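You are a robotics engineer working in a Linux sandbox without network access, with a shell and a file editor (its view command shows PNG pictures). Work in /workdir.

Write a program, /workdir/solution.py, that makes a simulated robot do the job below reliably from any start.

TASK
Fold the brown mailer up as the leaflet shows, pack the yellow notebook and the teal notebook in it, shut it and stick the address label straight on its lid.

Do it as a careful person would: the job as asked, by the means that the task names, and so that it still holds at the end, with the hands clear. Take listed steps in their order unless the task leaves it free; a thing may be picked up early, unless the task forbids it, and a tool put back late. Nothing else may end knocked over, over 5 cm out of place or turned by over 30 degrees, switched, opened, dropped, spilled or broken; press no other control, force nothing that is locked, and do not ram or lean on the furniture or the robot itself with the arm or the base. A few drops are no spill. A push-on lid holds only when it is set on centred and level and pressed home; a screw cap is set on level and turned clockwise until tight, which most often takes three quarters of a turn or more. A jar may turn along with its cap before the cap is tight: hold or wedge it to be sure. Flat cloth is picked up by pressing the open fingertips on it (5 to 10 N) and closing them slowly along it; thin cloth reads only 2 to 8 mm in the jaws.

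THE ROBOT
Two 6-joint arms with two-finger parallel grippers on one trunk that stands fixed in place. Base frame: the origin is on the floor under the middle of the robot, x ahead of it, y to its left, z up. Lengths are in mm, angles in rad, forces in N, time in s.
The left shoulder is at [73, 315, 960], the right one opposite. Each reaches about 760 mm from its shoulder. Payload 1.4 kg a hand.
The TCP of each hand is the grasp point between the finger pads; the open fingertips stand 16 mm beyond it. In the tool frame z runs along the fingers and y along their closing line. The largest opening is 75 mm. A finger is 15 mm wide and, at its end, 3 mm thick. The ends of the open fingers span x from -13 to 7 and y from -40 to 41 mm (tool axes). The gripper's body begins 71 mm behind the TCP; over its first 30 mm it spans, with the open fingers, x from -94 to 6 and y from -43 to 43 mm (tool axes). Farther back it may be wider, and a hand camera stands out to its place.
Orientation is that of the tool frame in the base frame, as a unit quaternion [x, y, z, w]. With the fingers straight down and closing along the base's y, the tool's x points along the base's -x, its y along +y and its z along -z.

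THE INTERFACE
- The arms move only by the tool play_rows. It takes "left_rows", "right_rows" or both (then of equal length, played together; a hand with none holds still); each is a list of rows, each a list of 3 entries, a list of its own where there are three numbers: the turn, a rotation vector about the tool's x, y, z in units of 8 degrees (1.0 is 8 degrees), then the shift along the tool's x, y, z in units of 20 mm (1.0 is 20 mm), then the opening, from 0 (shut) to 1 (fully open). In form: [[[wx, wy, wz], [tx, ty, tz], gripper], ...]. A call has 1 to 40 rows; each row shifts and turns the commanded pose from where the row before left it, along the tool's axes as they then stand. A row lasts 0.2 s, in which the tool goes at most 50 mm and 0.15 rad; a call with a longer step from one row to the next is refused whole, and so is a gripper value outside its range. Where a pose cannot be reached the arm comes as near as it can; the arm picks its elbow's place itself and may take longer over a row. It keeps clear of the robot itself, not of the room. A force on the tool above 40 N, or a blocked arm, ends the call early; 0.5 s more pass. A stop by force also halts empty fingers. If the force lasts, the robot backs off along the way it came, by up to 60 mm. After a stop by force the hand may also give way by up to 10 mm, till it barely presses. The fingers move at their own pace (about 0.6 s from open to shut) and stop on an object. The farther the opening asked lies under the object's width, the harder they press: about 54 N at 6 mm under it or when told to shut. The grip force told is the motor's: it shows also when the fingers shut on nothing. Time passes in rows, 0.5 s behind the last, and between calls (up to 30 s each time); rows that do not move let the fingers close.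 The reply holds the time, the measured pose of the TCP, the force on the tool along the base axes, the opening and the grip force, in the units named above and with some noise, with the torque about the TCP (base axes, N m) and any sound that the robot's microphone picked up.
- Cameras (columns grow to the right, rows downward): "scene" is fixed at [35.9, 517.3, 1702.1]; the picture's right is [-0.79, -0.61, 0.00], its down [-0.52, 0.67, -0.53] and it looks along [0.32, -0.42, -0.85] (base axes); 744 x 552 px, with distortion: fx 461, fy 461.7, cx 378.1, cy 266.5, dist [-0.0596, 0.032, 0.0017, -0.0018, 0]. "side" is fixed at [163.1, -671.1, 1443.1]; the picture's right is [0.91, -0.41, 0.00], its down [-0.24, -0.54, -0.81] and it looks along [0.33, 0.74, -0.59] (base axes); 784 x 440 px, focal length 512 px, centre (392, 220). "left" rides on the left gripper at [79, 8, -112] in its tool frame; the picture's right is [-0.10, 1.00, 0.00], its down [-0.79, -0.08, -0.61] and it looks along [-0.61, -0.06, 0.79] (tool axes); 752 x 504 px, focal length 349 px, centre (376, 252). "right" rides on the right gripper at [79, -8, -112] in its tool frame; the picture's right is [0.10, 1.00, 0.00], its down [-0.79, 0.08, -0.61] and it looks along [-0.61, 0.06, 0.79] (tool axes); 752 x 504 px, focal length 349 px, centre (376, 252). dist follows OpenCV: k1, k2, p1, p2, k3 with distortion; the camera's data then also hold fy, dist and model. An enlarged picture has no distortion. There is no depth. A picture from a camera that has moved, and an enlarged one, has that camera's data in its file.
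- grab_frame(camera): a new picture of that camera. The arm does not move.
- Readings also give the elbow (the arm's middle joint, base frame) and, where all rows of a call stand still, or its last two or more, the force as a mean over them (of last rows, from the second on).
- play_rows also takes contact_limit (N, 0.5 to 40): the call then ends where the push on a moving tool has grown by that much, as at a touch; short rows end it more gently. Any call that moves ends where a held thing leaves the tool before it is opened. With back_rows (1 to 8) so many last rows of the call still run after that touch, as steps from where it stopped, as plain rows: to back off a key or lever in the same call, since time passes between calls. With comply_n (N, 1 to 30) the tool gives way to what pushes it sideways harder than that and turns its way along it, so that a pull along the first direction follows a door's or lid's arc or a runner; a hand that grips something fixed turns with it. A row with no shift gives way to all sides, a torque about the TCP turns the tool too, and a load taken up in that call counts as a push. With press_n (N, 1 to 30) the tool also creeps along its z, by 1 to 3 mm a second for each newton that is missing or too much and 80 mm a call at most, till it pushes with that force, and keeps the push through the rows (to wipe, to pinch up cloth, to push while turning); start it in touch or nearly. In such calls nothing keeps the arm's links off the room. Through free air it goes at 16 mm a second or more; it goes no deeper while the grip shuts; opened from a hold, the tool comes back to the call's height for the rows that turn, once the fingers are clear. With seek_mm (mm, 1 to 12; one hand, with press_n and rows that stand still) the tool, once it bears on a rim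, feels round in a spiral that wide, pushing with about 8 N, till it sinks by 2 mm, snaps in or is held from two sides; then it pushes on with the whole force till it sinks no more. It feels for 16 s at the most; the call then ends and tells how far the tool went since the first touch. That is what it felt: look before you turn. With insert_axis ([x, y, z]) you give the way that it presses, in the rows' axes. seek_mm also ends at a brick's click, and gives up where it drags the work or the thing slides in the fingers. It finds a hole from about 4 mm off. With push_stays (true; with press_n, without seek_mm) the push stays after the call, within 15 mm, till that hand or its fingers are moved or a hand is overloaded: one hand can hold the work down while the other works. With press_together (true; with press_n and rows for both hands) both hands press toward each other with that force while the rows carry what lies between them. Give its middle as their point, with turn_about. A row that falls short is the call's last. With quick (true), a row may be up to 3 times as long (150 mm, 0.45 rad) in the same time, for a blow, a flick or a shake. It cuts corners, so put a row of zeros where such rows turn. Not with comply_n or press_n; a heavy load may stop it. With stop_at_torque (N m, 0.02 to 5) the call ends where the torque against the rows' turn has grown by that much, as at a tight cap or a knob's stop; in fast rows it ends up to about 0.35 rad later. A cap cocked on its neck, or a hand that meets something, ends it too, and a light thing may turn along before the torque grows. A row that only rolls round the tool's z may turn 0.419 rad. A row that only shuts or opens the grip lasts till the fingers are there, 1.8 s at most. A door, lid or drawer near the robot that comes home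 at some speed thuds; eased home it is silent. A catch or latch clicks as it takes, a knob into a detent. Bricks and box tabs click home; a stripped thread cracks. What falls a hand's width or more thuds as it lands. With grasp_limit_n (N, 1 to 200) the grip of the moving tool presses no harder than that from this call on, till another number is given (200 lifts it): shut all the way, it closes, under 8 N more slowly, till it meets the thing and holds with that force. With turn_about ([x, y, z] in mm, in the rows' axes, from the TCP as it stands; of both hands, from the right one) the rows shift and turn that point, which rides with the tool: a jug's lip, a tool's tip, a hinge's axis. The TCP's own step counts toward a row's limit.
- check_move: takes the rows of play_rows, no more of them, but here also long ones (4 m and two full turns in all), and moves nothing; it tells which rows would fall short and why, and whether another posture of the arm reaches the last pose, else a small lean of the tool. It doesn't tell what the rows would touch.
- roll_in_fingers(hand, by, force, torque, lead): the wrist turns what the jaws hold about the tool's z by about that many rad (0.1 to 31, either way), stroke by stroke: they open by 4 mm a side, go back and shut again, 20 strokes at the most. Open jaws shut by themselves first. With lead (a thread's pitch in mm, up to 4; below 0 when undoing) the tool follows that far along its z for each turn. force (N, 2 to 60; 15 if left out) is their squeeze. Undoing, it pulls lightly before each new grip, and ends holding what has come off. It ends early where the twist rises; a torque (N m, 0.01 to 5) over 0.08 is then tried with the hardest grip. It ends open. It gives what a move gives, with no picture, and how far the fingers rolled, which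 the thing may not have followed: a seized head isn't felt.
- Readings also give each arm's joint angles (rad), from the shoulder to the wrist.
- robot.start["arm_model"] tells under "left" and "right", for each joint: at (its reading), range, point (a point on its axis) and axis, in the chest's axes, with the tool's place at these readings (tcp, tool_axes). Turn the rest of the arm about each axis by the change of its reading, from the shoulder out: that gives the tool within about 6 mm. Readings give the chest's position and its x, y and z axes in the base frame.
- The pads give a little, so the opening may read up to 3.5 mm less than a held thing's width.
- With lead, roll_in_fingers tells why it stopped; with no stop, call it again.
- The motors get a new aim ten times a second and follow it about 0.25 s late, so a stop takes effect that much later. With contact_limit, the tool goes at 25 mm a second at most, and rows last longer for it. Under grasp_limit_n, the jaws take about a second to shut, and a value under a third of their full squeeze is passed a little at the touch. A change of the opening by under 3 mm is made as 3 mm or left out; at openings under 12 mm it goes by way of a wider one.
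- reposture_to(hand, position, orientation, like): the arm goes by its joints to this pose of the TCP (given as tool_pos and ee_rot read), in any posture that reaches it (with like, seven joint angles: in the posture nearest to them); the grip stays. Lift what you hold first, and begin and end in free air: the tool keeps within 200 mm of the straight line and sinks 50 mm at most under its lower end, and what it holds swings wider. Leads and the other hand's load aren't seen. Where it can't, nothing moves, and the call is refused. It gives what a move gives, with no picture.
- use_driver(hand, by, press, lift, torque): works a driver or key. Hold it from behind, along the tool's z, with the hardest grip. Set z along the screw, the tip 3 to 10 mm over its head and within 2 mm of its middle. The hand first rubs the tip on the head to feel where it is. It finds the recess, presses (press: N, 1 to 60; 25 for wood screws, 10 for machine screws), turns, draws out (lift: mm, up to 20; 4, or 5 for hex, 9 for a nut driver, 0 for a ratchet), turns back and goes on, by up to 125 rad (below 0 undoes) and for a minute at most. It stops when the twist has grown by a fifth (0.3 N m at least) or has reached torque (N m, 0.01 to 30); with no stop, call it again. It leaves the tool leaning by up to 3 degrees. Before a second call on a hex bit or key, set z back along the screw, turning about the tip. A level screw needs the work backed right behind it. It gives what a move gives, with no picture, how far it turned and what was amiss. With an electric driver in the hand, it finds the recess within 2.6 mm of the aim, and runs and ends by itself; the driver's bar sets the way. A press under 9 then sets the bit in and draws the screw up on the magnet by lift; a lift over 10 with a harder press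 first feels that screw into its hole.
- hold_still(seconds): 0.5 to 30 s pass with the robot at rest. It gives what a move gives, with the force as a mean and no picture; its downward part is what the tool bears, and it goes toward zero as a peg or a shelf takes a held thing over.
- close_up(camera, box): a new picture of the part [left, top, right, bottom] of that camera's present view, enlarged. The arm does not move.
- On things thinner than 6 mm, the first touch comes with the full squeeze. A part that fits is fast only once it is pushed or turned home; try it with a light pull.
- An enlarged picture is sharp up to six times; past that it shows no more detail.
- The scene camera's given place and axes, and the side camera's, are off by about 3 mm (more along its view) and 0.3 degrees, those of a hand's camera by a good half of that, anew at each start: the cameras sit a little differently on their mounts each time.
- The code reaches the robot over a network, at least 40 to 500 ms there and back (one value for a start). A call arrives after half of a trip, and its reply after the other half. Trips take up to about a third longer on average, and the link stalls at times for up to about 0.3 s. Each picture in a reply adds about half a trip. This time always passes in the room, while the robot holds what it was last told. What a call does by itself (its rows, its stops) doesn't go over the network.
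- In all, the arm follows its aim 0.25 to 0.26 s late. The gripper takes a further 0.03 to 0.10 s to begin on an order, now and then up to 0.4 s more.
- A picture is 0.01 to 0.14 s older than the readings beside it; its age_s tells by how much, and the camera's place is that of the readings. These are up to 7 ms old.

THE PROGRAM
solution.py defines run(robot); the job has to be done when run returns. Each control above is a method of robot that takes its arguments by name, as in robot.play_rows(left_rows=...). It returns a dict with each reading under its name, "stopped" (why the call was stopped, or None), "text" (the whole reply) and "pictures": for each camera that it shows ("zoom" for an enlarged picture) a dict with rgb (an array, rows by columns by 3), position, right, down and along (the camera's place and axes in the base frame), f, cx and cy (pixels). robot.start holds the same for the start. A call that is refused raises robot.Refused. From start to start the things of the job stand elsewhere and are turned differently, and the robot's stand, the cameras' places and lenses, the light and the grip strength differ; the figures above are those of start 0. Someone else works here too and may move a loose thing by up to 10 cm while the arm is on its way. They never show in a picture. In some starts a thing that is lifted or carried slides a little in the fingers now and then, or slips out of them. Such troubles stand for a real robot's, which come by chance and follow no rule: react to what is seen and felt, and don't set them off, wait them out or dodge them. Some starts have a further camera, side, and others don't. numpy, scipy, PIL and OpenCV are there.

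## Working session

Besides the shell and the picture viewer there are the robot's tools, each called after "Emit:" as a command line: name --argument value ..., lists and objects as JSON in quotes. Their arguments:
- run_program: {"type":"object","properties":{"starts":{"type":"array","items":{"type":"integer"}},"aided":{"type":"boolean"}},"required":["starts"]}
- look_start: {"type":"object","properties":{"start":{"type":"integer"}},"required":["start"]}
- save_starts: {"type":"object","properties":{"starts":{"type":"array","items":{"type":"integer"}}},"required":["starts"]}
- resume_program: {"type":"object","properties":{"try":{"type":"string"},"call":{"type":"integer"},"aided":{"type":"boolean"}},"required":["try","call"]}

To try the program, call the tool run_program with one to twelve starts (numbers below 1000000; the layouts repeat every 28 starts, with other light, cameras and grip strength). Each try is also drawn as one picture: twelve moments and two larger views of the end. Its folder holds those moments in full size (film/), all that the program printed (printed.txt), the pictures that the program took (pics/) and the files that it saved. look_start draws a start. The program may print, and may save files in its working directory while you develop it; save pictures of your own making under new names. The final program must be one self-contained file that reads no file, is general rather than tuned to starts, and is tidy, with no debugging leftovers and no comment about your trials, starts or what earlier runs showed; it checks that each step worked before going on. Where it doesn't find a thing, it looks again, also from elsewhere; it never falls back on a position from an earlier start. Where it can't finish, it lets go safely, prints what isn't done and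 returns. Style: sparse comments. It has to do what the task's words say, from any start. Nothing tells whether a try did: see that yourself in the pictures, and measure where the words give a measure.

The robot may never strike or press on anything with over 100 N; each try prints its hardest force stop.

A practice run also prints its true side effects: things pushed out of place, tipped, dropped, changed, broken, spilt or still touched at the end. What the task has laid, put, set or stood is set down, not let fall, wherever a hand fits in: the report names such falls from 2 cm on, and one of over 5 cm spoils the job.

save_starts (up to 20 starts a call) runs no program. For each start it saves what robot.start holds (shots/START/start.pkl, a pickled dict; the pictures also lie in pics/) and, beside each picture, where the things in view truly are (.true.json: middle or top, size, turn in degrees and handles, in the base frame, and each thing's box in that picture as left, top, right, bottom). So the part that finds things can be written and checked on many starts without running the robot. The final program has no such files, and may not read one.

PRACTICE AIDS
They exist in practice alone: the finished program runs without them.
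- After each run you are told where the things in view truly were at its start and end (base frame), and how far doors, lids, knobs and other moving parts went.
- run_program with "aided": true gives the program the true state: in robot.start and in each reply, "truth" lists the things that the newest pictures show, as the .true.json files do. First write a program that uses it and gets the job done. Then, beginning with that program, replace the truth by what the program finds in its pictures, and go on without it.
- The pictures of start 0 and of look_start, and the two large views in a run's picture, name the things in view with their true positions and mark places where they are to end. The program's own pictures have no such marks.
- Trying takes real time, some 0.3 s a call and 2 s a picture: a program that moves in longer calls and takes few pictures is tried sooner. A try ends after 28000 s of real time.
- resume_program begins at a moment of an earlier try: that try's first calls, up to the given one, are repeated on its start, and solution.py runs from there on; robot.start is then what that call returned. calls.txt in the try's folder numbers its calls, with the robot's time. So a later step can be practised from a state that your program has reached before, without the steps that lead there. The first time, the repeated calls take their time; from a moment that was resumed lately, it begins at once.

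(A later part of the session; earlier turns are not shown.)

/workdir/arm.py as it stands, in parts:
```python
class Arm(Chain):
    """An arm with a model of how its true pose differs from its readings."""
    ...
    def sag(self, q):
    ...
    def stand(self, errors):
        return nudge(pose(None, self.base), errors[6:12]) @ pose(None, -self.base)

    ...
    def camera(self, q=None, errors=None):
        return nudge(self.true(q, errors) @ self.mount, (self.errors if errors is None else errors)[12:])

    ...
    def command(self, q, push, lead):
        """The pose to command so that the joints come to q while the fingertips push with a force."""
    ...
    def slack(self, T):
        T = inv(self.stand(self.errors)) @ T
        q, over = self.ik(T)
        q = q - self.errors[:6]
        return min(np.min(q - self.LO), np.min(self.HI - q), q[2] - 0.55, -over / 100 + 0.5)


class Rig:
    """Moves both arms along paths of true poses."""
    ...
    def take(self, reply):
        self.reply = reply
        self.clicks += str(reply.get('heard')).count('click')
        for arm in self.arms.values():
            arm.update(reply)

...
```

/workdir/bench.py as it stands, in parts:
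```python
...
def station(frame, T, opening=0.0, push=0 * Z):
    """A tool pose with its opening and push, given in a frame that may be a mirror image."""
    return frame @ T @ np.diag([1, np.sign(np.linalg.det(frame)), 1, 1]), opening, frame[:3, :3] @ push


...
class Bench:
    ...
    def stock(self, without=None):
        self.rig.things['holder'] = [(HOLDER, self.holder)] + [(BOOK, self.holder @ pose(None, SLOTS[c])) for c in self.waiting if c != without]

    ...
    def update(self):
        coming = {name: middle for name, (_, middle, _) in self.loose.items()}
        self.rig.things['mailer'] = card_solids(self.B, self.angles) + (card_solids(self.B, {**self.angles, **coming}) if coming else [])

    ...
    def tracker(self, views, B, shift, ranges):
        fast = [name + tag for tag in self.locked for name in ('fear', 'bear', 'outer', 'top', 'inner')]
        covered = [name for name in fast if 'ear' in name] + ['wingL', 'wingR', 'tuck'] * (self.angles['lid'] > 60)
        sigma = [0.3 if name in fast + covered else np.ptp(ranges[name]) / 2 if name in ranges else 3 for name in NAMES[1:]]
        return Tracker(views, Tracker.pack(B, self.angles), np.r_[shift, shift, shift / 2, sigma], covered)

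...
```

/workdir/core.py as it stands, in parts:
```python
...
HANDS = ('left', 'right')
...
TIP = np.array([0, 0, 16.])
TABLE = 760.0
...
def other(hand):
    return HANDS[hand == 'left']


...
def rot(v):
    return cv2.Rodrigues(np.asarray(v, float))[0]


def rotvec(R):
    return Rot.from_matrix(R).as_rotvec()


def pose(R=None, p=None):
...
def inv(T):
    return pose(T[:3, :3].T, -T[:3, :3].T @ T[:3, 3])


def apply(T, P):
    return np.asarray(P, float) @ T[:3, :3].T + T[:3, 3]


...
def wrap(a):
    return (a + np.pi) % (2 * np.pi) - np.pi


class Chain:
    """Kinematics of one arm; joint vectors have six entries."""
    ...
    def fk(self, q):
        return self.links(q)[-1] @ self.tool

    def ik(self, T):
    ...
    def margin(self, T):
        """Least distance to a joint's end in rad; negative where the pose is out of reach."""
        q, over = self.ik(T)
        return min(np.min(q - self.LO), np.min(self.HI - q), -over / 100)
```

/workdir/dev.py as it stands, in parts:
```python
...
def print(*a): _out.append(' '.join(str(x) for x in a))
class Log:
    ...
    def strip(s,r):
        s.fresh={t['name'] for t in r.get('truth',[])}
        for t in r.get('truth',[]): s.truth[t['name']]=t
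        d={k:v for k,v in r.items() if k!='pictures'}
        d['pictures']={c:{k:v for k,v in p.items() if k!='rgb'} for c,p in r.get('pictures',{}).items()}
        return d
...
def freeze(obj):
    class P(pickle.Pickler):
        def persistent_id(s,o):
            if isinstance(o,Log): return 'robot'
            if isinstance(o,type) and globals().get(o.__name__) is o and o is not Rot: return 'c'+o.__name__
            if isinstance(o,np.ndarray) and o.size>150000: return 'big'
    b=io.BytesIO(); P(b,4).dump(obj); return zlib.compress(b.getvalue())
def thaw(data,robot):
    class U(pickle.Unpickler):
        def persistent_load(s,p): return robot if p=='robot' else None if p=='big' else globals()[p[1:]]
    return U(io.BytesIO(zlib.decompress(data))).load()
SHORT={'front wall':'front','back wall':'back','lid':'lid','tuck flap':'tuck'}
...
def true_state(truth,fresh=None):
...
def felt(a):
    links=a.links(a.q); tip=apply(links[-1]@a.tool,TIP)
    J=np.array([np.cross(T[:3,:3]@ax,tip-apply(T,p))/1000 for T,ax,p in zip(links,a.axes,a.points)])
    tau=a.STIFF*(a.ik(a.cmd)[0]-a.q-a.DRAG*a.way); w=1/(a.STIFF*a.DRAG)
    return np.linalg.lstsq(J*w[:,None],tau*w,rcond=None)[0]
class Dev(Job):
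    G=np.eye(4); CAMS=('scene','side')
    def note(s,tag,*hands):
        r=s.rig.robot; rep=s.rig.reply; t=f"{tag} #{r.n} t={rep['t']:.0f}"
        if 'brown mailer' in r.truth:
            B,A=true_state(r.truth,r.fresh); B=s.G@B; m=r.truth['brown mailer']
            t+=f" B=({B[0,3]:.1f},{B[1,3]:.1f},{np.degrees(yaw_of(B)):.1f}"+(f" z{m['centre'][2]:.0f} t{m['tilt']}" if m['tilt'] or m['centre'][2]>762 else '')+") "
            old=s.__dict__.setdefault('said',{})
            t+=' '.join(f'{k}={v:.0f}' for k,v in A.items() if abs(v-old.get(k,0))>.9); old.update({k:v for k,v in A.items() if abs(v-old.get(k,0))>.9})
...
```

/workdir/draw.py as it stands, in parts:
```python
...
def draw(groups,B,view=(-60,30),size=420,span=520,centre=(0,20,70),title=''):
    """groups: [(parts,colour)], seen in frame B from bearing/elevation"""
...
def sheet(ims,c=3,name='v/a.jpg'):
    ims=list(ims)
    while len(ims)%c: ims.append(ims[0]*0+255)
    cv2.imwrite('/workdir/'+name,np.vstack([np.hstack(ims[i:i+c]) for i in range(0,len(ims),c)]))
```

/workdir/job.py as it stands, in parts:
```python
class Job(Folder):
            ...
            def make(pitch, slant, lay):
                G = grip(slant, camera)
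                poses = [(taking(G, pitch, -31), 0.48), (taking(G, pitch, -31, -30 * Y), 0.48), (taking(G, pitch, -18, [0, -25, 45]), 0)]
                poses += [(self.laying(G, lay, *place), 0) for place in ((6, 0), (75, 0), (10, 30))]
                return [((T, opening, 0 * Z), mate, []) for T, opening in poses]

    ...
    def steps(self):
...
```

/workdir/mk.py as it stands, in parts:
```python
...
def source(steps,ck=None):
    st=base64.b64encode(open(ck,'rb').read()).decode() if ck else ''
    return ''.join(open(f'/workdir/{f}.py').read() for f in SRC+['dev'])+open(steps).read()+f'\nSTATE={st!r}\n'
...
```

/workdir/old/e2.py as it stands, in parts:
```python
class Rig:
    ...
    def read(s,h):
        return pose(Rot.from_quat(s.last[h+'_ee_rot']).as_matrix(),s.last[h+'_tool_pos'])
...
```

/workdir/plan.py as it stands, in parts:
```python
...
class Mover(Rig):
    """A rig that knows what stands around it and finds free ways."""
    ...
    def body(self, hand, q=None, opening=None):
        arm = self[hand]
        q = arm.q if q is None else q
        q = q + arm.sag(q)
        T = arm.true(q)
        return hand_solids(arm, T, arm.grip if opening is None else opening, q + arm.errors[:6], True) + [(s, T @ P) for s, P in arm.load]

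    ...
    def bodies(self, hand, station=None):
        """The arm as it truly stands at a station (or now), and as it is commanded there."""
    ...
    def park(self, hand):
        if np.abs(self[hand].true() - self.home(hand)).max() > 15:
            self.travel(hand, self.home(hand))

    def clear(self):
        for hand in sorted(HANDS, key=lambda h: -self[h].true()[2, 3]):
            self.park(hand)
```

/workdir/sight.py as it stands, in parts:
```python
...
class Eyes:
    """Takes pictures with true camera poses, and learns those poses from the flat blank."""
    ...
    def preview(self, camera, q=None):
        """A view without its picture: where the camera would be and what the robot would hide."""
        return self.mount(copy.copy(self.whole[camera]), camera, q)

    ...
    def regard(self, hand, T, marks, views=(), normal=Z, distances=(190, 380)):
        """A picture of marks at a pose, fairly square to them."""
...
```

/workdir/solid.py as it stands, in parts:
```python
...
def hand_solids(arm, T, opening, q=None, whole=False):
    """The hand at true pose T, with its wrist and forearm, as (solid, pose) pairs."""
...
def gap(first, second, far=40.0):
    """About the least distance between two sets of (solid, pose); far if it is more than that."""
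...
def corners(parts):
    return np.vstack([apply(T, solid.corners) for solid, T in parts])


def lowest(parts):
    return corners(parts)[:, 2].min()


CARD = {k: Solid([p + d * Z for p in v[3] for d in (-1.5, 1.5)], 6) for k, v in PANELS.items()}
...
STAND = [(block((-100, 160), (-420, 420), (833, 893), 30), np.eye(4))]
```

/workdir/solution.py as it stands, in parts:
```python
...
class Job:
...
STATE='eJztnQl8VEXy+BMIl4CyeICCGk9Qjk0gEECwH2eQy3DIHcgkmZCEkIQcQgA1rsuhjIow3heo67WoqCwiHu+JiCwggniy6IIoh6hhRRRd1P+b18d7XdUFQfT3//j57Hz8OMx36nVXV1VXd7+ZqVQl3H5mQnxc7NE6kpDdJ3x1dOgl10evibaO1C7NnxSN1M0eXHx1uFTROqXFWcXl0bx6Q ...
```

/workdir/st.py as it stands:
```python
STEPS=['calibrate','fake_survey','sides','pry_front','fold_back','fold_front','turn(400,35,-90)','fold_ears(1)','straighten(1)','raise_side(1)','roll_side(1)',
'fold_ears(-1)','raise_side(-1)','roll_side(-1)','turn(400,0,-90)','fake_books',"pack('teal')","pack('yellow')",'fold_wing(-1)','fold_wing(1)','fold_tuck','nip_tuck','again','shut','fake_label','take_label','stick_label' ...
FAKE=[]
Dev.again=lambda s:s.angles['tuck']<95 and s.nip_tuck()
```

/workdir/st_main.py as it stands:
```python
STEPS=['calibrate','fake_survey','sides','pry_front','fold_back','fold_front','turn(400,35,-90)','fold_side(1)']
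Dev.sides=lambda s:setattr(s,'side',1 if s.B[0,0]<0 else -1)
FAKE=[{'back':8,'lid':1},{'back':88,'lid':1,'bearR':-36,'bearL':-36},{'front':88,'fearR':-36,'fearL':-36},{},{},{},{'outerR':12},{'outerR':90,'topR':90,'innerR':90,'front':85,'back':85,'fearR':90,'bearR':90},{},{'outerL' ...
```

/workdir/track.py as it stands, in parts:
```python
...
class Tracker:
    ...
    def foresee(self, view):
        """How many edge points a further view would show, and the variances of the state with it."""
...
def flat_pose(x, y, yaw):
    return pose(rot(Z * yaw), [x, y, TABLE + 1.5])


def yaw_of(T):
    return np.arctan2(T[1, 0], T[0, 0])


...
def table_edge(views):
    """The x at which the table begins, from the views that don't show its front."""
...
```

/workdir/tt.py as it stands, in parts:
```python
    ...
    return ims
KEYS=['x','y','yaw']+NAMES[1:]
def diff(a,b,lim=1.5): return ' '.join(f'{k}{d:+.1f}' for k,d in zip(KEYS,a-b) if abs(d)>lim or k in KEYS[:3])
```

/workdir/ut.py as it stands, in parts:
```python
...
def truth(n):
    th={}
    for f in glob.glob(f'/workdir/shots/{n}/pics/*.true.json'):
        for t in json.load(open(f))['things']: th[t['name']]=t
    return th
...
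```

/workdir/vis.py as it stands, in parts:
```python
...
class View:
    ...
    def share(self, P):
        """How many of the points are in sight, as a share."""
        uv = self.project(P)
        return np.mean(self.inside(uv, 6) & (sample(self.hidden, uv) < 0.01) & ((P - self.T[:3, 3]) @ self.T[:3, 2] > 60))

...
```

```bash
        rig.travel(hand, *way(lean, 36, 20)[:2])
        rig.go(hand, *[way(lean, y, *moment) for y in np.linspace(36, -36, 8) for moment in ((6, 0), (0, 0), (0, 7), (0, 7), (0, 0), (6, 0))], step=8)
        self.note('dabbed ' + self.told_label(), hand)  #DEV
        self.lift(hand)
        self.look([hand])
        T = self.on_lid()
        view = self.eyes.regard(hand, T, label_marks(3, 1.5))
        for edge in (10, 5, 1.5):
            seen, T = polish([view], label_marks(edge, 1.5, 'white'), T, (edge / 2, edge / 4))
        off = inv(self.on_lid()) @ T
        self.found('label stuck', T, [seen, *off[:2, 3], np.degrees(yaw_of(off))])  #DEV
        self.labelled = seen > 0.5
        if self.labelled and (np.hypot(*off[:2, 3]) > 12 or abs(yaw_of(off)) > 0.14):
            print('Not done well: the label is off the middle of the lid, or askew.')

    def let_go(self):
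        """After a mishap: puts back what a hand holds, opens the fingers and lifts both hands."""
        rig = self.rig
        for hand, arm in rig.arms.items():
            with contextlib.suppress(Stuck):
                if arm.load and (arm.width > 3.5 or arm.load[0][0] is LABEL):
                    if np.linalg.norm((arm.true() - self.source)[:3, 3]) > 20:
                        rig.travel(hand, up(105) @ self.source)
                    rig.go(hand, self.source, step=8)
            arm.load, arm.tip = [], TIP
            with contextlib.suppress(Stuck):
                rig.go(hand, (arm.true(), min(1, max(arm.grip, arm.width / 75 + 0.2)), 0 * Z), rest=2, grasp_limit_n=200)
                if arm.true()[2, 3] < TABLE + 210:
                    self.lift(hand, 70)
        if self.holder is not None:
            self.stock()

    def step(self, what, done, move, *numbers):
        """Makes a move, looks at what came of it, and makes it again until it has worked."""
        for attempt in range(5):
            if done():
                return
            self.wary = not attempt
            self.begin(what, attempt)  #DEV
            try:
                move(*numbers)
            except Stuck as trouble:
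                print(f'Trying again to {what}: {trouble}.')
                self.let_go()
            with contextlib.suppress(Stuck):
                self.rig.clear()
            if self.rig.floor == TABLE:
                self.look()
        if not done():
            raise Stuck(f'could not {what}')

    def steps(self):
        past = lambda name, angle: lambda: self.angles[name] > angle or self.angles['lid'] > 60
        yield 'find the things', lambda: self.rig.floor == TABLE, self.survey
        yield 'lift the front wall', past('front', 12), self.pry_front
        yield 'fold the back wall', past('back', 76), self.fold_back
        yield 'fold the front wall', past('front', 76), self.fold_front
        for side in (1, -1):
            yield 'fold a side wall', lambda: 'LR'[side > 0] in self.locked, self.fold_side, side
        for colour in SLOTS:
            yield f'pack the {colour} notebook', lambda: colour not in self.waiting, self.pack, colour
        for side in (-1, 1):
            yield 'fold a wing of the lid', past('wing' + 'LR'[side > 0], 85), self.fold_wing, side
        yield 'bend the tuck flap', past('tuck', 35), self.fold_tuck
        yield 'fold the tuck flap', past('tuck', 97), self.nip_tuck
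        yield 'shut the lid', lambda: self.angles['lid'] > 85, self.shut
        yield 'stick the label on', lambda: self.labelled, self.label
        yield 'shut the lid', lambda: self.angles['lid'] > 85, self.shut


def run(robot):
    job = Job(robot)
    try:
        for step in job.steps():
            job.step(*step)
    except (Stuck, robot.Refused) as trouble:
        print(f'Not done, nor what comes after it: {trouble}.')
        job.let_go()
    with contextlib.suppress(Stuck):
        job.rig.clear()
E
python - <<'P'
def sub(f,a,b):
    s=open(f).read(); assert s.count(a)==1,(f,a,s.count(a)); open(f,'w').write(s.replace(a,b))
sub('bench.py','''    def stock(self):
        self.rig.things['holder'] = [(HOLDER, self.holder)] + [(BOOK, self.holder @ pose(None, SLOTS[colour])) for colour in self.waiting]''',
'''    def stock(self, without=None):
        self.rig.things['holder'] = [(HOLDER, self.holder)] + [(BOOK, self.holder @ pose(None, SLOTS[c])) for c in self.waiting if c != without]''')
sub('mk.py',"plan track sight job","plan track sight bench fold job")
P
python - <<'P'
import ut
for n in range(28):
    t=ut.truth(n)
    print(n,[(k.split()[0],[round(x) for x in v['centre'][:2]],round(v['yaw'])) for k,v in t.items() if any(w in k for w in ('note','label','holder'))])
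P
```

```text
0 [('yellow', [471, 447], 0), ('teal', [454, 394], 0), ('address', [429, -273], -84), ('sample', [463, 421], -107), ('label', [469, -269], -84)]
1 [('yellow', [559, 272], 180), ('teal', [555, 216], 180), ('address', [431, -350], -124), ('label', [464, -372], -124)]
2 [('yellow', [559, 251], 0), ('teal', [550, 196], 0), ('address', [411, -460], -84), ('sample', [554, 224], -99)]
3 [('yellow', [380, 295], 0), ('teal', [385, 239], 0), ('address', [408, -492], -54), ('sample', [383, 267], -85)]
4 [('yellow', [472, 312], 0), ('teal', [486, 258], 0), ('address', [308, -336], -109), ('sample', [479, 285], -76)]
5 [('yellow', [459, 349], 0), ('teal', [489, 302], 0), ('address', [493, -323], -75), ('sample', [474, 326], -58)]
6 [('yellow', [351, 426], 0), ('teal', [318, 380], 0), ('address', [470, -310], -94), ('sample', [335, 403], -125)]
7 [('yellow', [433, 361], 0), ('teal', [414, 308], 0), ('address', [362, -301], -87), ('sample', [423, 334], -110), ('label', [403, -299], -87)]
8 [('yellow', [644, 431], 0), ('teal', [625, 378], 0), ('address', [530, -225], -101)]
9 [('yellow', [500, 472], 180), ('teal', [481, 419], 180), ('address', [403, -283], -74), ('label', [442, -272], -74), ('sample', [490, 445], -110)]
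10 [('yellow', [329, 475], 180), ('teal', [309, 423], 180), ('address', [291, -187], -93), ('sample', [319, 449], -112)]
11 [('yellow', [360, 430], 0), ('teal', [361, 374], 0), ('address', [438, -232], -108), ('sample', [360, 402], -90)]
12 [('yellow', [470, 321], 0), ('teal', [471, 265], 0), ('address', [393, -377], -82)]
13 [('yellow', [426, 253], 180), ('teal', [421, 197], 180), ('address', [545, -441], -120), ('sample', [423, 225], -95)]
14 [('yellow', [476, 398], 0), ('teal', [464, 344], 0), ('address', [597, -300], -76), ('sample', [470, 371], -102)]
15 [('yellow', [515, 329], 0), ('teal', [502, 274], 0), ('address', [568, -345], -91)]
16 [('yellow', [394, 355], 0), ('teal', [388, 299], 0), ('address', [501, -273], -75), ('sample', [391, 327], -96)]
17 [('yellow', [536, 424], 180), ('teal', [536, 368], 180), ('address', [423, -237], -68), ('label', [461, -221], -68), ('sample', [536, 396], -90)]
18 [('yellow', [471, 473], 0), ('teal', [500, 425], 0), ('address', [375, -206], -108), ('sample', [485, 449], -58), ('label', [413, -218], -108)]
19 [('yellow', [401, 386], 180), ('teal', [405, 330], 180), ('address', [278, -277], -113), ('sample', [403, 358], -85)]
20 [('yellow', [546, 218], 0), ('teal', [564, 165], 0), ('address', [490, -404], -121)]
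21 [('yellow', [358, 367], 180), ('teal', [385, 318], 180), ('address', [489, -255], -76), ('sample', [371, 343], -61)]
22 [('yellow', [465, 356], -180), ('teal', [451, 302], -180), ('address', [583, -292], -88), ('sample', [458, 329], -105)]
23 [('yellow', [529, 329], 0), ('teal', [545, 275], 0), ('address', [463, -406], -109), ('sample', [537, 302], -74)]
24 [('yellow', [586, 341], 0), ('teal', [586, 285], 0), ('address', [519, -202], -87)]
25 [('yellow', [384, 397], 180), ('teal', [353, 350], 180), ('address', [520, -297], -118), ('sample', [369, 373], -123), ('label', [556, -317], -118)]
26 [('yellow', [450, 269], 0), ('teal', [471, 218], 0), ('address', [381, -324], -61), ('label', [417, -305], -61), ('sample', [461, 244], -67)]
27 [('yellow', [582, 235], 180), ('teal', [589, 180], 180), ('address', [461, -432], -128)]
```

```bash
cd /workdir && cp dev.py old/dev_062.py && cp off.py old/off_062.py && mv st_front.py st_main.py old/ && python - <<'P'
s=open('dev.py').read()
a=s.index('class Dev(Job):')
s=s[:a]+'''KEYS=['x','y','yaw']+NAMES[1:]
def diff(a,b,lim=1.9): return ' '.join(f'{k}{d:+.1f}' for k,d in zip(KEYS,a-b) if abs(d)>(lim if k not in KEYS[:3] else .9))
class Dev(Job):
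    G=np.eye(4); HELP=True
    def state(s):
        r=s.rig.robot; B,A=true_state(r.truth,r.fresh); return s.G@B,A
    def note(s,tag,*hands):
        r=s.rig.robot; rep=s.rig.reply; t=f"{tag} #{r.n}"
        if 'brown mailer' in r.truth and s.B is not None:
            B,A=s.state(); m=r.truth['brown mailer']
            t+=f" B=({B[0,3]:.1f},{B[1,3]:.1f},{np.degrees(yaw_of(B)):.1f}"+(f" z{m['centre'][2]:.0f} t{m['tilt']}" if m['tilt'] or m['centre'][2]>762 else '')+") "
            old=s.__dict__.setdefault('said',{})
            t+=' '.join(f'{k}={v:.0f}' for k,v in A.items() if abs(v-old.get(k,0))>.9); old.update({k:v for k,v in A.items() if abs(v-old.get(k,0))>.9})
        for h in hands:
            a=s.rig[h]; R=s.B[:3,:3]
            e=(apply(a.true(),TIP)-apply(a.goal,TIP))@R if a.goal is not None else None
            t+=f" |{h[0]} e={e} F={felt(a)@R} w={a.width:.0f}"
        print(t)
    def begin(s,what,attempt): print(f"== {what} {attempt} #{s.rig.robot.n} t={s.rig.reply['t']:.0f} real={time.time()-T0:.0f} cpu={time.process_time():.0f}")
    def looked(s,q,fit,views,sure):
        r=s.rig.robot; t=f"look q={q:.2f} n={fit.sought.sum():.0f} {''.join(v.camera[:2] for v in views)}{'' if sure else ' unsure'}"
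        LOOKS.append(dict(n=r.n,shots=[v.shot for v in views],mean=fit.mean,sigma=fit.sigma,loose=dict(s.loose),locked=list(s.locked),state=fit.state.copy(),B=s.B,angles=dict(s.angles),q=q))
        if 'brown mailer' not in r.truth: return print(t,fit.state[:3],{k:round(fit.state[KEYS.index(k)]) for k in s.loose})
        B,A=s.state(); fresh={SHORT.get(k[13:]) for k in r.fresh}
        true=np.r_[B[:2,3],fit.state[2]+np.degrees(wrap(yaw_of(B)-np.radians(fit.state[2]))),[A[n] if n in fresh and fit.sigma[KEYS.index(n)]>.5 else fit.state[KEYS.index(n)] for n in NAMES[1:]]]
        LOOKS[-1]['true']=true; d=np.abs(fit.state-true); t+=' err: '+diff(fit.state,true)
        if s.HELP and 'brown mailer' in r.fresh and q>.6 and (d[:3].max()>6 or d[3:].max()>12): fit.state[:]=true; t+=' OVERRIDE'
        s.note(t)
    def glanced(s,t): print(f'glance {t.found.sum():.0f}/{t.sought.sum():.0f}',diff(t.state,t.mean))
    def found(s,what,T,seen):
        r=s.rig.robot; t=f'found {what} #{r.n} {T[:3,3]} {np.degrees(yaw_of(T)):.1f} {np.round(seen,2).tolist()}'
        if 'label' in what and 'address label' in r.truth:
            l=r.truth['address label']; c=apply(s.G,l['centre']); p=T[:3,3]+(73.5*Z if what in('label','label near') else 0)
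            t+=f" err {p-c} {np.degrees(wrap(yaw_of(T)-yaw_of(s.G)-np.radians(l['yaw']))):.1f}"
        if 'holder' in what:
            for c in s.waiting:
                if c+' notebook' in r.truth: t+=f" {c} {(apply(T,SLOTS[c])-apply(s.G,r.truth[c+' notebook']['centre']))@T[:3,:3]}"
        print(t)
    def told(s,name):
        t=s.rig.robot.truth.get(name+' notebook'); return f"{apply(inv(s.B)@s.G,t['centre'])} tilt{t['tilt']}" if t else ''
    def told_label(s):
        t=s.rig.robot.truth.get('address label')
        if not t or 'brown mailer' not in s.rig.robot.truth: return ''
        B=inv(s.G)@s.state()[0]; return f"L{apply(inv(B),t['centre'])} yaw{np.degrees(wrap(np.radians(t['yaw'])-yaw_of(B))):.0f} tilt{t['tilt']}"
    def find_holder(s,views=()):
        r=s.rig.robot
        if len(views) and 'brown mailer' in r.truth: s.G=s.B@inv(true_state(r.truth)[0]); print('G',(s.B-true_state(r.truth)[0])[:2,3],np.degrees(yaw_of(s.G)).round(2))
        Job.find_holder(s,views)
_shoot=Eyes.shoot
def shoot(eyes,camera,*a,**k):
    v=_shoot(eyes,camera,*a,**k); r=eyes.robot; v.shot=len(SHOTS)
    SHOTS.append(dict(n=r.n,camera=camera,T=v.T,gain=v.gain,hidden=np.packbits(v.hidden>0),q={h:(eyes.rig[h].q,eyes.rig[h].width,eyes.rig[h].errors) for h in HANDS},truth=dict(r.truth),fresh=r.fresh))
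    return v
SHOTS=[]; LOOKS=[]; Eyes.shoot=shoot; T0=time.time(); UNTIL=None
def keep(robot,job):
    pickle.dump(robot.log,open('log.pkl','wb')); open('shots.pkl','wb').write(zlib.compress(pickle.dumps((SHOTS,job and job.G,LOOKS)))); open('notes.txt','w').write('\\n'.join(_out)+'\\n')
def run(robot):
    robot=Log(robot); job=None
    try:
        if STATE:
            job,robot.n,robot.truth=thaw(base64.b64decode(STATE),robot); job.rig.take(robot.start); robot.strip(robot.start)
        else: job=Dev(robot)
        for k,step in enumerate(job.steps()):
            if step[1](): continue
            if UNTIL and k>UNTIL: break
            job.step(*step)
            if not k: print('rim',job.rig.rim,'depth',job.depth,job.rig.depth)
            job.rig.take(robot.hold_still(seconds=.5))
            open(f'ck_{k}_{robot.n}.pkl','wb').write(freeze((job,robot.n,robot.truth)))
        job.rig.clear(); job.begin('END',0); job.note(job.told_label()+job.told('teal')+job.told('yellow'))
    except Stuck as e: print('STUCK',e)
    except Exception: print(traceback.format_exc()[-1200:])
    finally: keep(robot,job)
'''
open('dev.py','w').write(s)
P
echo "" > st.py
cat > off.py <<'E'
"""off.py layouts [last step] : dry run with true places; env F = slice of frames to draw, V = views, Q = quiet"""
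import sys,os,pickle,glob,json,mk,builtins,ut
from draw import *
exec(mk.source('st.py',None)); print=builtins.print
Arm.bent=lambda a:a.goal if a.goal is not None else a.true()
class Fake:
    Refused=Exception
    def __init__(s,start): s.start=start; s.r=dict(start,stopped=None,text=''); s.r.pop('truth',None); s.T={}; s.n=0; s.truth={}
    def play_rows(s,**k):
        r=s.r=dict(s.r); s.n+=1
        for h in HANDS:
            T=s.T.setdefault(h,Chain(h).fk(np.delete(r[h+'_joint angles'],2)))
            for w,t,g in k.get(h+'_rows',[]):
                if np.linalg.norm(t)*20>50.01 or np.linalg.norm(w)*np.radians(8)>.1501: print('  !! ROW TOO LONG',h)
                if not 0<=g<=1: print('  !! BAD OPENING',g)
                T=T@pose(rot(np.radians(8)*np.array(w)),20*np.array(t)); r[h+'_gripper_width']=75*g
            s.T[h]=T; r[h+'_joint angles']=np.insert(PL[h][0] if h in PL else Chain(h).ik(T)[0],2,0)
        r['heard']='click'; r['t']+=.7+.2*len(k.get('left_rows') or k.get('right_rows')); return r
    def hold_still(s,seconds): s.r['t']+=seconds; return s.r
JOB=[]; PL={}; CM={}; WORST={}; BAD={}; FILM=[]
_drive=Rig.drive
def drive(rig,plans,*a,**k):
    for h in HANDS: PL.setdefault(h,(rig[h].q,rig[h].grip))
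    n=len(next(iter(plans.values())))
    for i in range((n-1)%2,n,2):
        for h in plans: PL[h]=plans[h][i][:2]
        S={h:rig.body(h,*PL[h]) for h in HANDS}
        for h in plans: CM[h]=rig[h].command(plans[h][i][0],plans[h][i][2],0)
        C={h:hand_solids(rig[h],CM.get(h,rig[h].cmd),PL[h][1],whole=True) for h in HANDS}
        v={'hands':(gap(S['left'],S['right'],9),5),'cmd hands':(gap(C['left'],C['right'],9),3),'cmd stand':(min(gap(C[h][:17],STAND,9) for h in plans),3),'cmd margin':(min(100*rig[h].margin(CM[h]) for h in plans),1)}
        for h in plans:
            v.update({f'{h} {n}':(gap(S[h][:17],p,9),2) for n,p in rig.things.items() if n!='mailer'})
            v.update({h+' table':(lowest(S[h])-760,-.9),h+' slack':(100*rig[h].slack(rig[h].true(PL[h][0]+rig[h].sag(PL[h][0]))),2)})
        for n,(x,lim) in v.items():
            if x<lim:
                if x<WORST.get(n,99): BAD[n]=(S,rig.things.get('mailer',[]))
                WORST[n]=round(float(min(x,WORST.get(n,99))),1)
    return _drive(rig,plans,*a,**k)
Rig.drive=drive
def note(s,tag,*h):
    if WORST: print('   ',tag,'!!',WORST); WORST.clear()
    if tag!='end': FILM.append((tag,{h:s.rig.body(h) for h in HANDS},s.rig.things['mailer']+s.rig.things['holder']+s.rig.things['feeder'],s.B))
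def shot(tag,S,M,B,view): return draw([(S['left'][:17]+S['left'][20:],(200,120,90)),(S['right'][:17]+S['right'][20:],(110,190,110)),(M,(110,160,215))],B,view,title=tag)
def why(rig,hand,station,mate,card):
    a=rig[hand]; T=inv(a.stand(a.errors))@station[0]; q=a.ik(T)[0]-a.errors[:6]; m=np.minimum(q-a.LO,a.HI-q)
    real,told=rig.bodies(hand,station)
    v={f'j{m.argmin()+1}':100*m.min(),'reach':100*(q[2]-.55) if a.ik(T)[1]<0 else -31-a.ik(T)[1]}
    v.update({n:gap(real[:17]+real[20:],p) for n,p in rig.things.items() if n!='mailer'})
    v.update(mate=gap(real[:17]+real[20:],mate[0]),cmdmate=gap(told[:19],mate[1][:19]),cmdstand=gap(told[:17],STAND),self=gap(told[:13],told[17:20]),table=lowest(real[8:17])-755,
        twist=200*(.42-np.linalg.norm(rotvec(real[8][1][:3,:3].T@told[8][1][:3,:3]))))
    if station[2][2]<-3: v['rim']=apply(station[0],TIP)[0]-rig.rim-6
    for c in card: v['card '+[k for k in CARD if CARD[k] is c[0]][0]]=5+2*gap(real[:17],[c])
    return {k:round(float(x)) for k,x in v.items() if x<9}
_fit=Mover.fit
def fit(rig,hand,make,best,spread):
    mark,x=_fit(rig,hand,make,best,spread)
    w=[why(rig,hand,*m) for m in make(*x)]
    if any(w): print('    why',hand,x,w)
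    return mark,x
RIMS={}
def places(n):
    t=ut.truth(n); a,b=(np.array(t[c+' notebook']['centre'][:2]) for c in ('teal','yellow')); l=t['address label']
    return true_state(t)[0],flat_pose(*(a+b)/2,np.arctan2(*(b-a)[::-1])-np.pi/2),flat_pose(*l['centre'][:2],np.radians(l['yaw']))
class Dry(Dev):
    note=note; told=told_label=found=glanced=lambda *a:''
    def begin(s,what,attempt): s.note('end'); print(f"== {what} {attempt} #{s.rig.robot.n} t={s.rig.reply['t']:.0f} cpu={time.process_time()-s.cpu:.0f}")
    def survey(s):
        rig=s.rig; s.B,s.holder,s.feeder=places(s.layout); s.update(); s.stock(); rig.things['feeder']=[(p,s.feeder) for p in FEEDER]; rig.clear()
        views=[s.eyes.shoot(c) for c in s.eyes.offsets]
        s.depth=max(s.depth,corners(rig.things['mailer'])[:,0].max()+10); rig.floor=TABLE; rig.rim=RIMS.get(s.layout) or table_edge(views)
        rig.depth=max(s.depth+25,s.holder[0,3]+125,s.feeder[0,3]+60); print('rim',rig.rim)
    def find(s,what,marks,T,views=(),normal=Z):
        hand=HANDS[int(T[1,3]<0)]; s.rig.park(other(hand)); v=s.eyes.regard(hand,T,marks,(),normal); share=v.share(apply(T,np.vstack([P for *_,P in marks])))
        if share<.9: print('    share',what,share)
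        return T
    def track(s,views,shift,ranges):
        t=s.tracker(views,s.B,shift,ranges); t.spread=np.diag(t.foresee(views[0])[1]); t.count=t.foresee(views[0])[0]; return 1,t
    def looked(s,q,fit,views,sure):
        if fit.count<60: print('    few edges',fit.count)
        views.append(views[0]); fit.spread*=0
    def approach(s,*a): s.wary=False; Job.approach(s,*a)
    def check_grip(s,h): pass
    def let_go(s): raise SystemError
def dry(n,last=99):
    start=ut.start(n); PL.clear(); CM.clear(); FILM.clear(); job=Dry(Fake(start)); job.layout=n; job.cpu=time.process_time(); JOB[:]=[job]
    try:
        for k,step in enumerate(job.steps()):
            if k<=last: job.step(*step)
        job.begin('END',0)
    except (Stuck,SystemError) as e: print('STUCK',e,traceback.format_exc()[-700:] if os.environ.get('TB') else '')
    return job
if __name__=='__main__':
    Mover.fit=fit; Eyes.shoot=lambda e,c,*a:e.preview(c); polish=lambda v,m,T,*a:(1,T); likeness=lambda *a:1
    if os.environ.get('Q'): print=lambda *a:None if str(a[0]) in('fit','packed','resync') else builtins.print(*a,flush=True)
    for n in eval('['+sys.argv[1]+']'):
        print('########',n); job=dry(n,int(sys.argv[2]) if len(sys.argv)>2 else 99)
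    V=eval(os.environ.get('V','[(-60,25),(0,0),(-90,89)]'))
    if 'F' in os.environ: sheet([shot(*f,v) for f in eval('FILM['+os.environ['F']+']') for v in V],max(3,len(V)) if len(V)>1 else 4)
    elif BAD: sheet([shot(n,*b,job.B,v) for n,b in list(BAD.items())[:3] for v in V])
E
time TB=1 python off.py 19 2>&1 | cut -c1-250 | tail -90
```

```text
######## 19
== find the things 0 #0 t=0 cpu=0
rim 205.5
== lift the front wall 0 #3 t=9 cpu=1
settle [400.2 119.4 162.8] 13 -> None 3 2
fit left [50. 28.] 20.0
    pried 0.1 !! {'left table': -1.1}
Traceback (most recent call last):
  File "/workdir/off.py", line 96, in <module>
    print('########',n); job=dry(n,int(sys.argv[2]) if len(sys.argv)>2 else 99)
                             ~~~^^^^^^^^^^^^^^^^^^^^^^^^^^^^^^^^^^^^^^^^^^^^^^^
  File "/workdir/off.py", line 88, in dry
    if k<=last: job.step(*step)
                ~~~~~~~~^^^^^^^
  File "<string>", line 2210, in step
  File "<string>", line 1438, in look
  File "<string>", line 1415, in tracker
TypeError: can't multiply sequence by non-int of type 'numpy.bool'
real	0m1.838s
user	0m1.885s
sys	0m0.095s
```

```bash
cd /workdir && ls && wc -l core.py model.py vis.py arm.py solid.py plan.py track.py sight.py bench.py fold.py job.py dev.py off.py mk.py && cat mk.py && cat core.py model.py
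```

```text
arm.py
bench.py
core.py
dev.py
draw.py
fold.py
job.py
lg.py
mk.py
model.py
n.sh
off.py
old
pics
plan.py
q.py
runs
shots
show.py
sight.py
solid.py
solution.py
st.py
start0
track.py
tt.py
ut.py
v
vis.py
   120 core.py
    37 model.py
   151 vis.py
   177 arm.py
    91 solid.py
   168 plan.py
   304 track.py
   211 sight.py
   309 bench.py
   331 fold.py
   343 job.py
   124 dev.py
    99 off.py
    13 mk.py
  2478 total
"""mk.py steps.py [run# [start] ck#]  -> solution.py"""
import sys,glob,base64
SRC='core model vis arm solid plan track sight bench fold job'.split()
def source(steps,ck=None):
    st=base64.b64encode(open(ck,'rb').read()).decode() if ck else ''
    return ''.join(open(f'/workdir/{f}.py').read() for f in SRC+['dev'])+open(steps).read()+f'\nSTATE={st!r}\n'
def find(args):
    if not args: return None
    run=f'runs/{int(args[0]):03d}_'+(f'start{args[1]}' if len(args)>2 else '*')
    return glob.glob(f'{run}/ck_{args[-1]}_*.pkl')[0]
if __name__=='__main__':
    ck=find(sys.argv[2:]); open('solution.py','w').write(source(sys.argv[1],ck))
    if ck: print('try',ck.split('/')[1],'call',ck[:-4].split('_')[-1])
import contextlib
import copy
import re

import numpy as np
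import cv2
from scipy.ndimage import grey_erosion
from scipy.spatial import ConvexHull
from scipy.spatial.transform import Rotation as Rot

np.set_printoptions(precision=1, suppress=True, linewidth=200)
HANDS = ('left', 'right')
X, Y, Z = np.eye(3)
TIP = np.array([0, 0, 16.])
TABLE = 760.0
RANDOM = np.random.default_rng(1)


class Stuck(Exception):
    pass


def other(hand):
    return HANDS[hand == 'left']


def unit(v):
    v = np.asarray(v, float)
    return v / np.linalg.norm(v)


def rot(v):
    return cv2.Rodrigues(np.asarray(v, float))[0]


def rotvec(R):
    return Rot.from_matrix(R).as_rotvec()


def pose(R=None, p=None):
    T = np.eye(4)
    if R is not None:
        T[:3, :3] = R
    if p is not None:
        T[:3, 3] = p
    return T


def inv(T):
    return pose(T[:3, :3].T, -T[:3, :3].T @ T[:3, 3])


def apply(T, P):
    return np.asarray(P, float) @ T[:3, :3].T + T[:3, 3]


def hinge(point, axis, angle):
    R = rot(np.asarray(axis, float) * angle)
    return pose(R, point - R @ point)


def aim(z, x):
    """Tool orientation with the fingers along z and the camera side toward x."""
    z = unit(z)
    x = unit(x - np.dot(x, z) * z)
    return np.column_stack([x, np.cross(z, x), z])


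def blend(A, B, s):
    return pose(A[:3, :3] @ rot(s * rotvec(A[:3, :3].T @ B[:3, :3])), A[:3, 3] + s * (B[:3, 3] - A[:3, 3]))


def wrap(a):
    return (a + np.pi) % (2 * np.pi) - np.pi


class Chain:
    """Kinematics of one arm; joint vectors have six entries."""
    REST = np.array([0, 0, np.pi / 2, np.pi / 2, np.pi / 2, 0])
    LO = np.array([-2.583, -1.536, 0.035, -1.536, 0.035, -2.059])
    HI = np.array([3.019, 2.059, 3.054, 1.536, 3.107, 2.059])

    def __init__(self, hand):
        s = self.s = 1 if hand == 'left' else -1
        self.base = np.array([60., 300 * s, 960])
        self.points = self.base + np.array([[0, 0, 0], [20, 0, 0], [20, 0, 264], [265, 0, 324], [265, 0, 250], [265, 0, 250.]])
        self.axes = np.array([-s * Z, Y, Y, Y, s * X, s * Z])
        self.tool = pose(np.diag([-1., 1, -1]), self.base + [221, 0, 83.7])

    def links(self, q):
        T, out = np.eye(4), []
        for p, a, d in zip(self.points, self.axes, q - self.REST):
            T = T @ hinge(p, a, d)
            out.append(T)
        return out

    def fk(self, q):
        return self.links(q)[-1] @ self.tool

    def ik(self, T):
        x, z = T[:3, 0], T[:3, 2]
        w = T[:3, 3] - 166.3 * z - 44 * x - self.base
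        az = np.arctan2(w[1], w[0])
        e, n = np.array([np.cos(az), np.sin(az), 0]), np.array([-np.sin(az), np.cos(az), 0])
        pitch = np.arctan2(-z @ e, -z[2])
        side = np.arcsin(np.clip(z @ n, -1, 1))
        r, h = w @ e + 74 * np.sin(pitch) - 20, w[2] + 74 * np.cos(pitch)
        a, b, d = 264., np.hypot(245, 60), np.hypot(r, h)
        bend = np.arccos(np.clip((d * d - a * a - b * b) / (2 * a * b), -1, 1))
        q2 = np.arctan2(r, h) - np.arctan2(b * np.sin(bend), a + b * np.cos(bend))
        q3 = bend + np.arctan2(60, 245)
        q = np.array([-self.s * az, q2, q3, wrap(pitch + np.pi - q2 - q3), np.pi / 2 + self.s * side, 0])
        R = self.fk(q)[:3, :3]
        q[5] = -self.s * np.arctan2(x @ R[:, 1], x @ R[:, 0])
        return q, d - (a + b)

    def margin(self, T):
        """Least distance to a joint's end in rad; negative where the pose is out of reach."""
        q, over = self.ik(T)
        return min(np.min(q - self.LO), np.min(self.HI - q), -over / 100)


def _mirror(pts):
    return [(-x, y) for x, y in pts[::-1]]


def _panels():
    """name: (parent, a point of the crease, its axis, outline), in the flat blank's frame; z = 0 is mid card."""
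    arc = [(82.5 - 22 + 22 * np.cos(a), 253 + 22 * np.sin(a)) for a in np.linspace(0, np.pi / 2, 5)]
    notch = [(11 * np.cos(a), -110.5 + 11 * np.sin(a)) for a in np.linspace(np.pi, 0, 7)]
    P = {'floor': (None, None, None, [(-98.2, -62.5), (98.2, -62.5), (98.2, 62.5), (-98.2, 62.5)]),
         'front': ('floor', (0, -62.5), -X, [(-95, -110.5)] + notch + [(95, -110.5), (95, -62.5), (-95, -62.5)]),
         'back': ('floor', (0, 62.5), X, [(-95, 62.5), (95, 62.5), (95, 110.5), (-95, 110.5)]),
         'lid': ('back', (0, 110.5), X, [(-87.3, 110.5), (87.3, 110.5), (87.3, 232), (-87.3, 232)]),
         'tuck': ('lid', (0, 232), X, [(-82.5, 232), (82.5, 232)] + arc + _mirror(arc))}
    ear = [(95, 65.7), (149.5, 65.7), (153.5, 69.7), (153.5, 93), (128.5, 106.5), (95, 109)]
    side = {'fear': ('front', 95, [(x, -y) for x, y in ear[::-1]]),
            'bear': ('back', 95, ear),
            'outer': ('floor', 98.2, [(98.2, -64), (146.2, -64), (146.2, 64), (98.2, 64)]),
            'top': ('outer', 146.2, [(146.2, -60), (153, -60), (153, 60), (146.2, 60)]),
            'inner': ('top', 153, [(153, -59.7), (199.2, -57), (199.2, 57), (153, 59.7)]),
            'wing': ('lid', 87.3, [(87.3, 113), (94, 114.5), (101, 119.5), (110, 131), (119, 146.5), (126.4, 165),
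                                   (126.4, 212), (87.3, 225.5)])}
    for s, tag in ((1, 'R'), (-1, 'L')):
        for name, (parent, x, pts) in side.items():
            P[name + tag] = (parent + tag if parent in side else parent, (s * x, 0), -s * Y, pts if s > 0 else _mirror(pts))
    return {k: (a, b and np.array([*b, 0.]), c, np.array([(x, y, 0.) for x, y in d])) for k, (a, b, c, d) in P.items()}


PANELS = _panels()


def panel_poses(B, angles):
    out = {}
    for name, (parent, point, axis, _) in PANELS.items():
        out[name] = B if parent is None else out[parent] @ hinge(point, axis, np.radians(angles.get(name, 0)))
    return out
```

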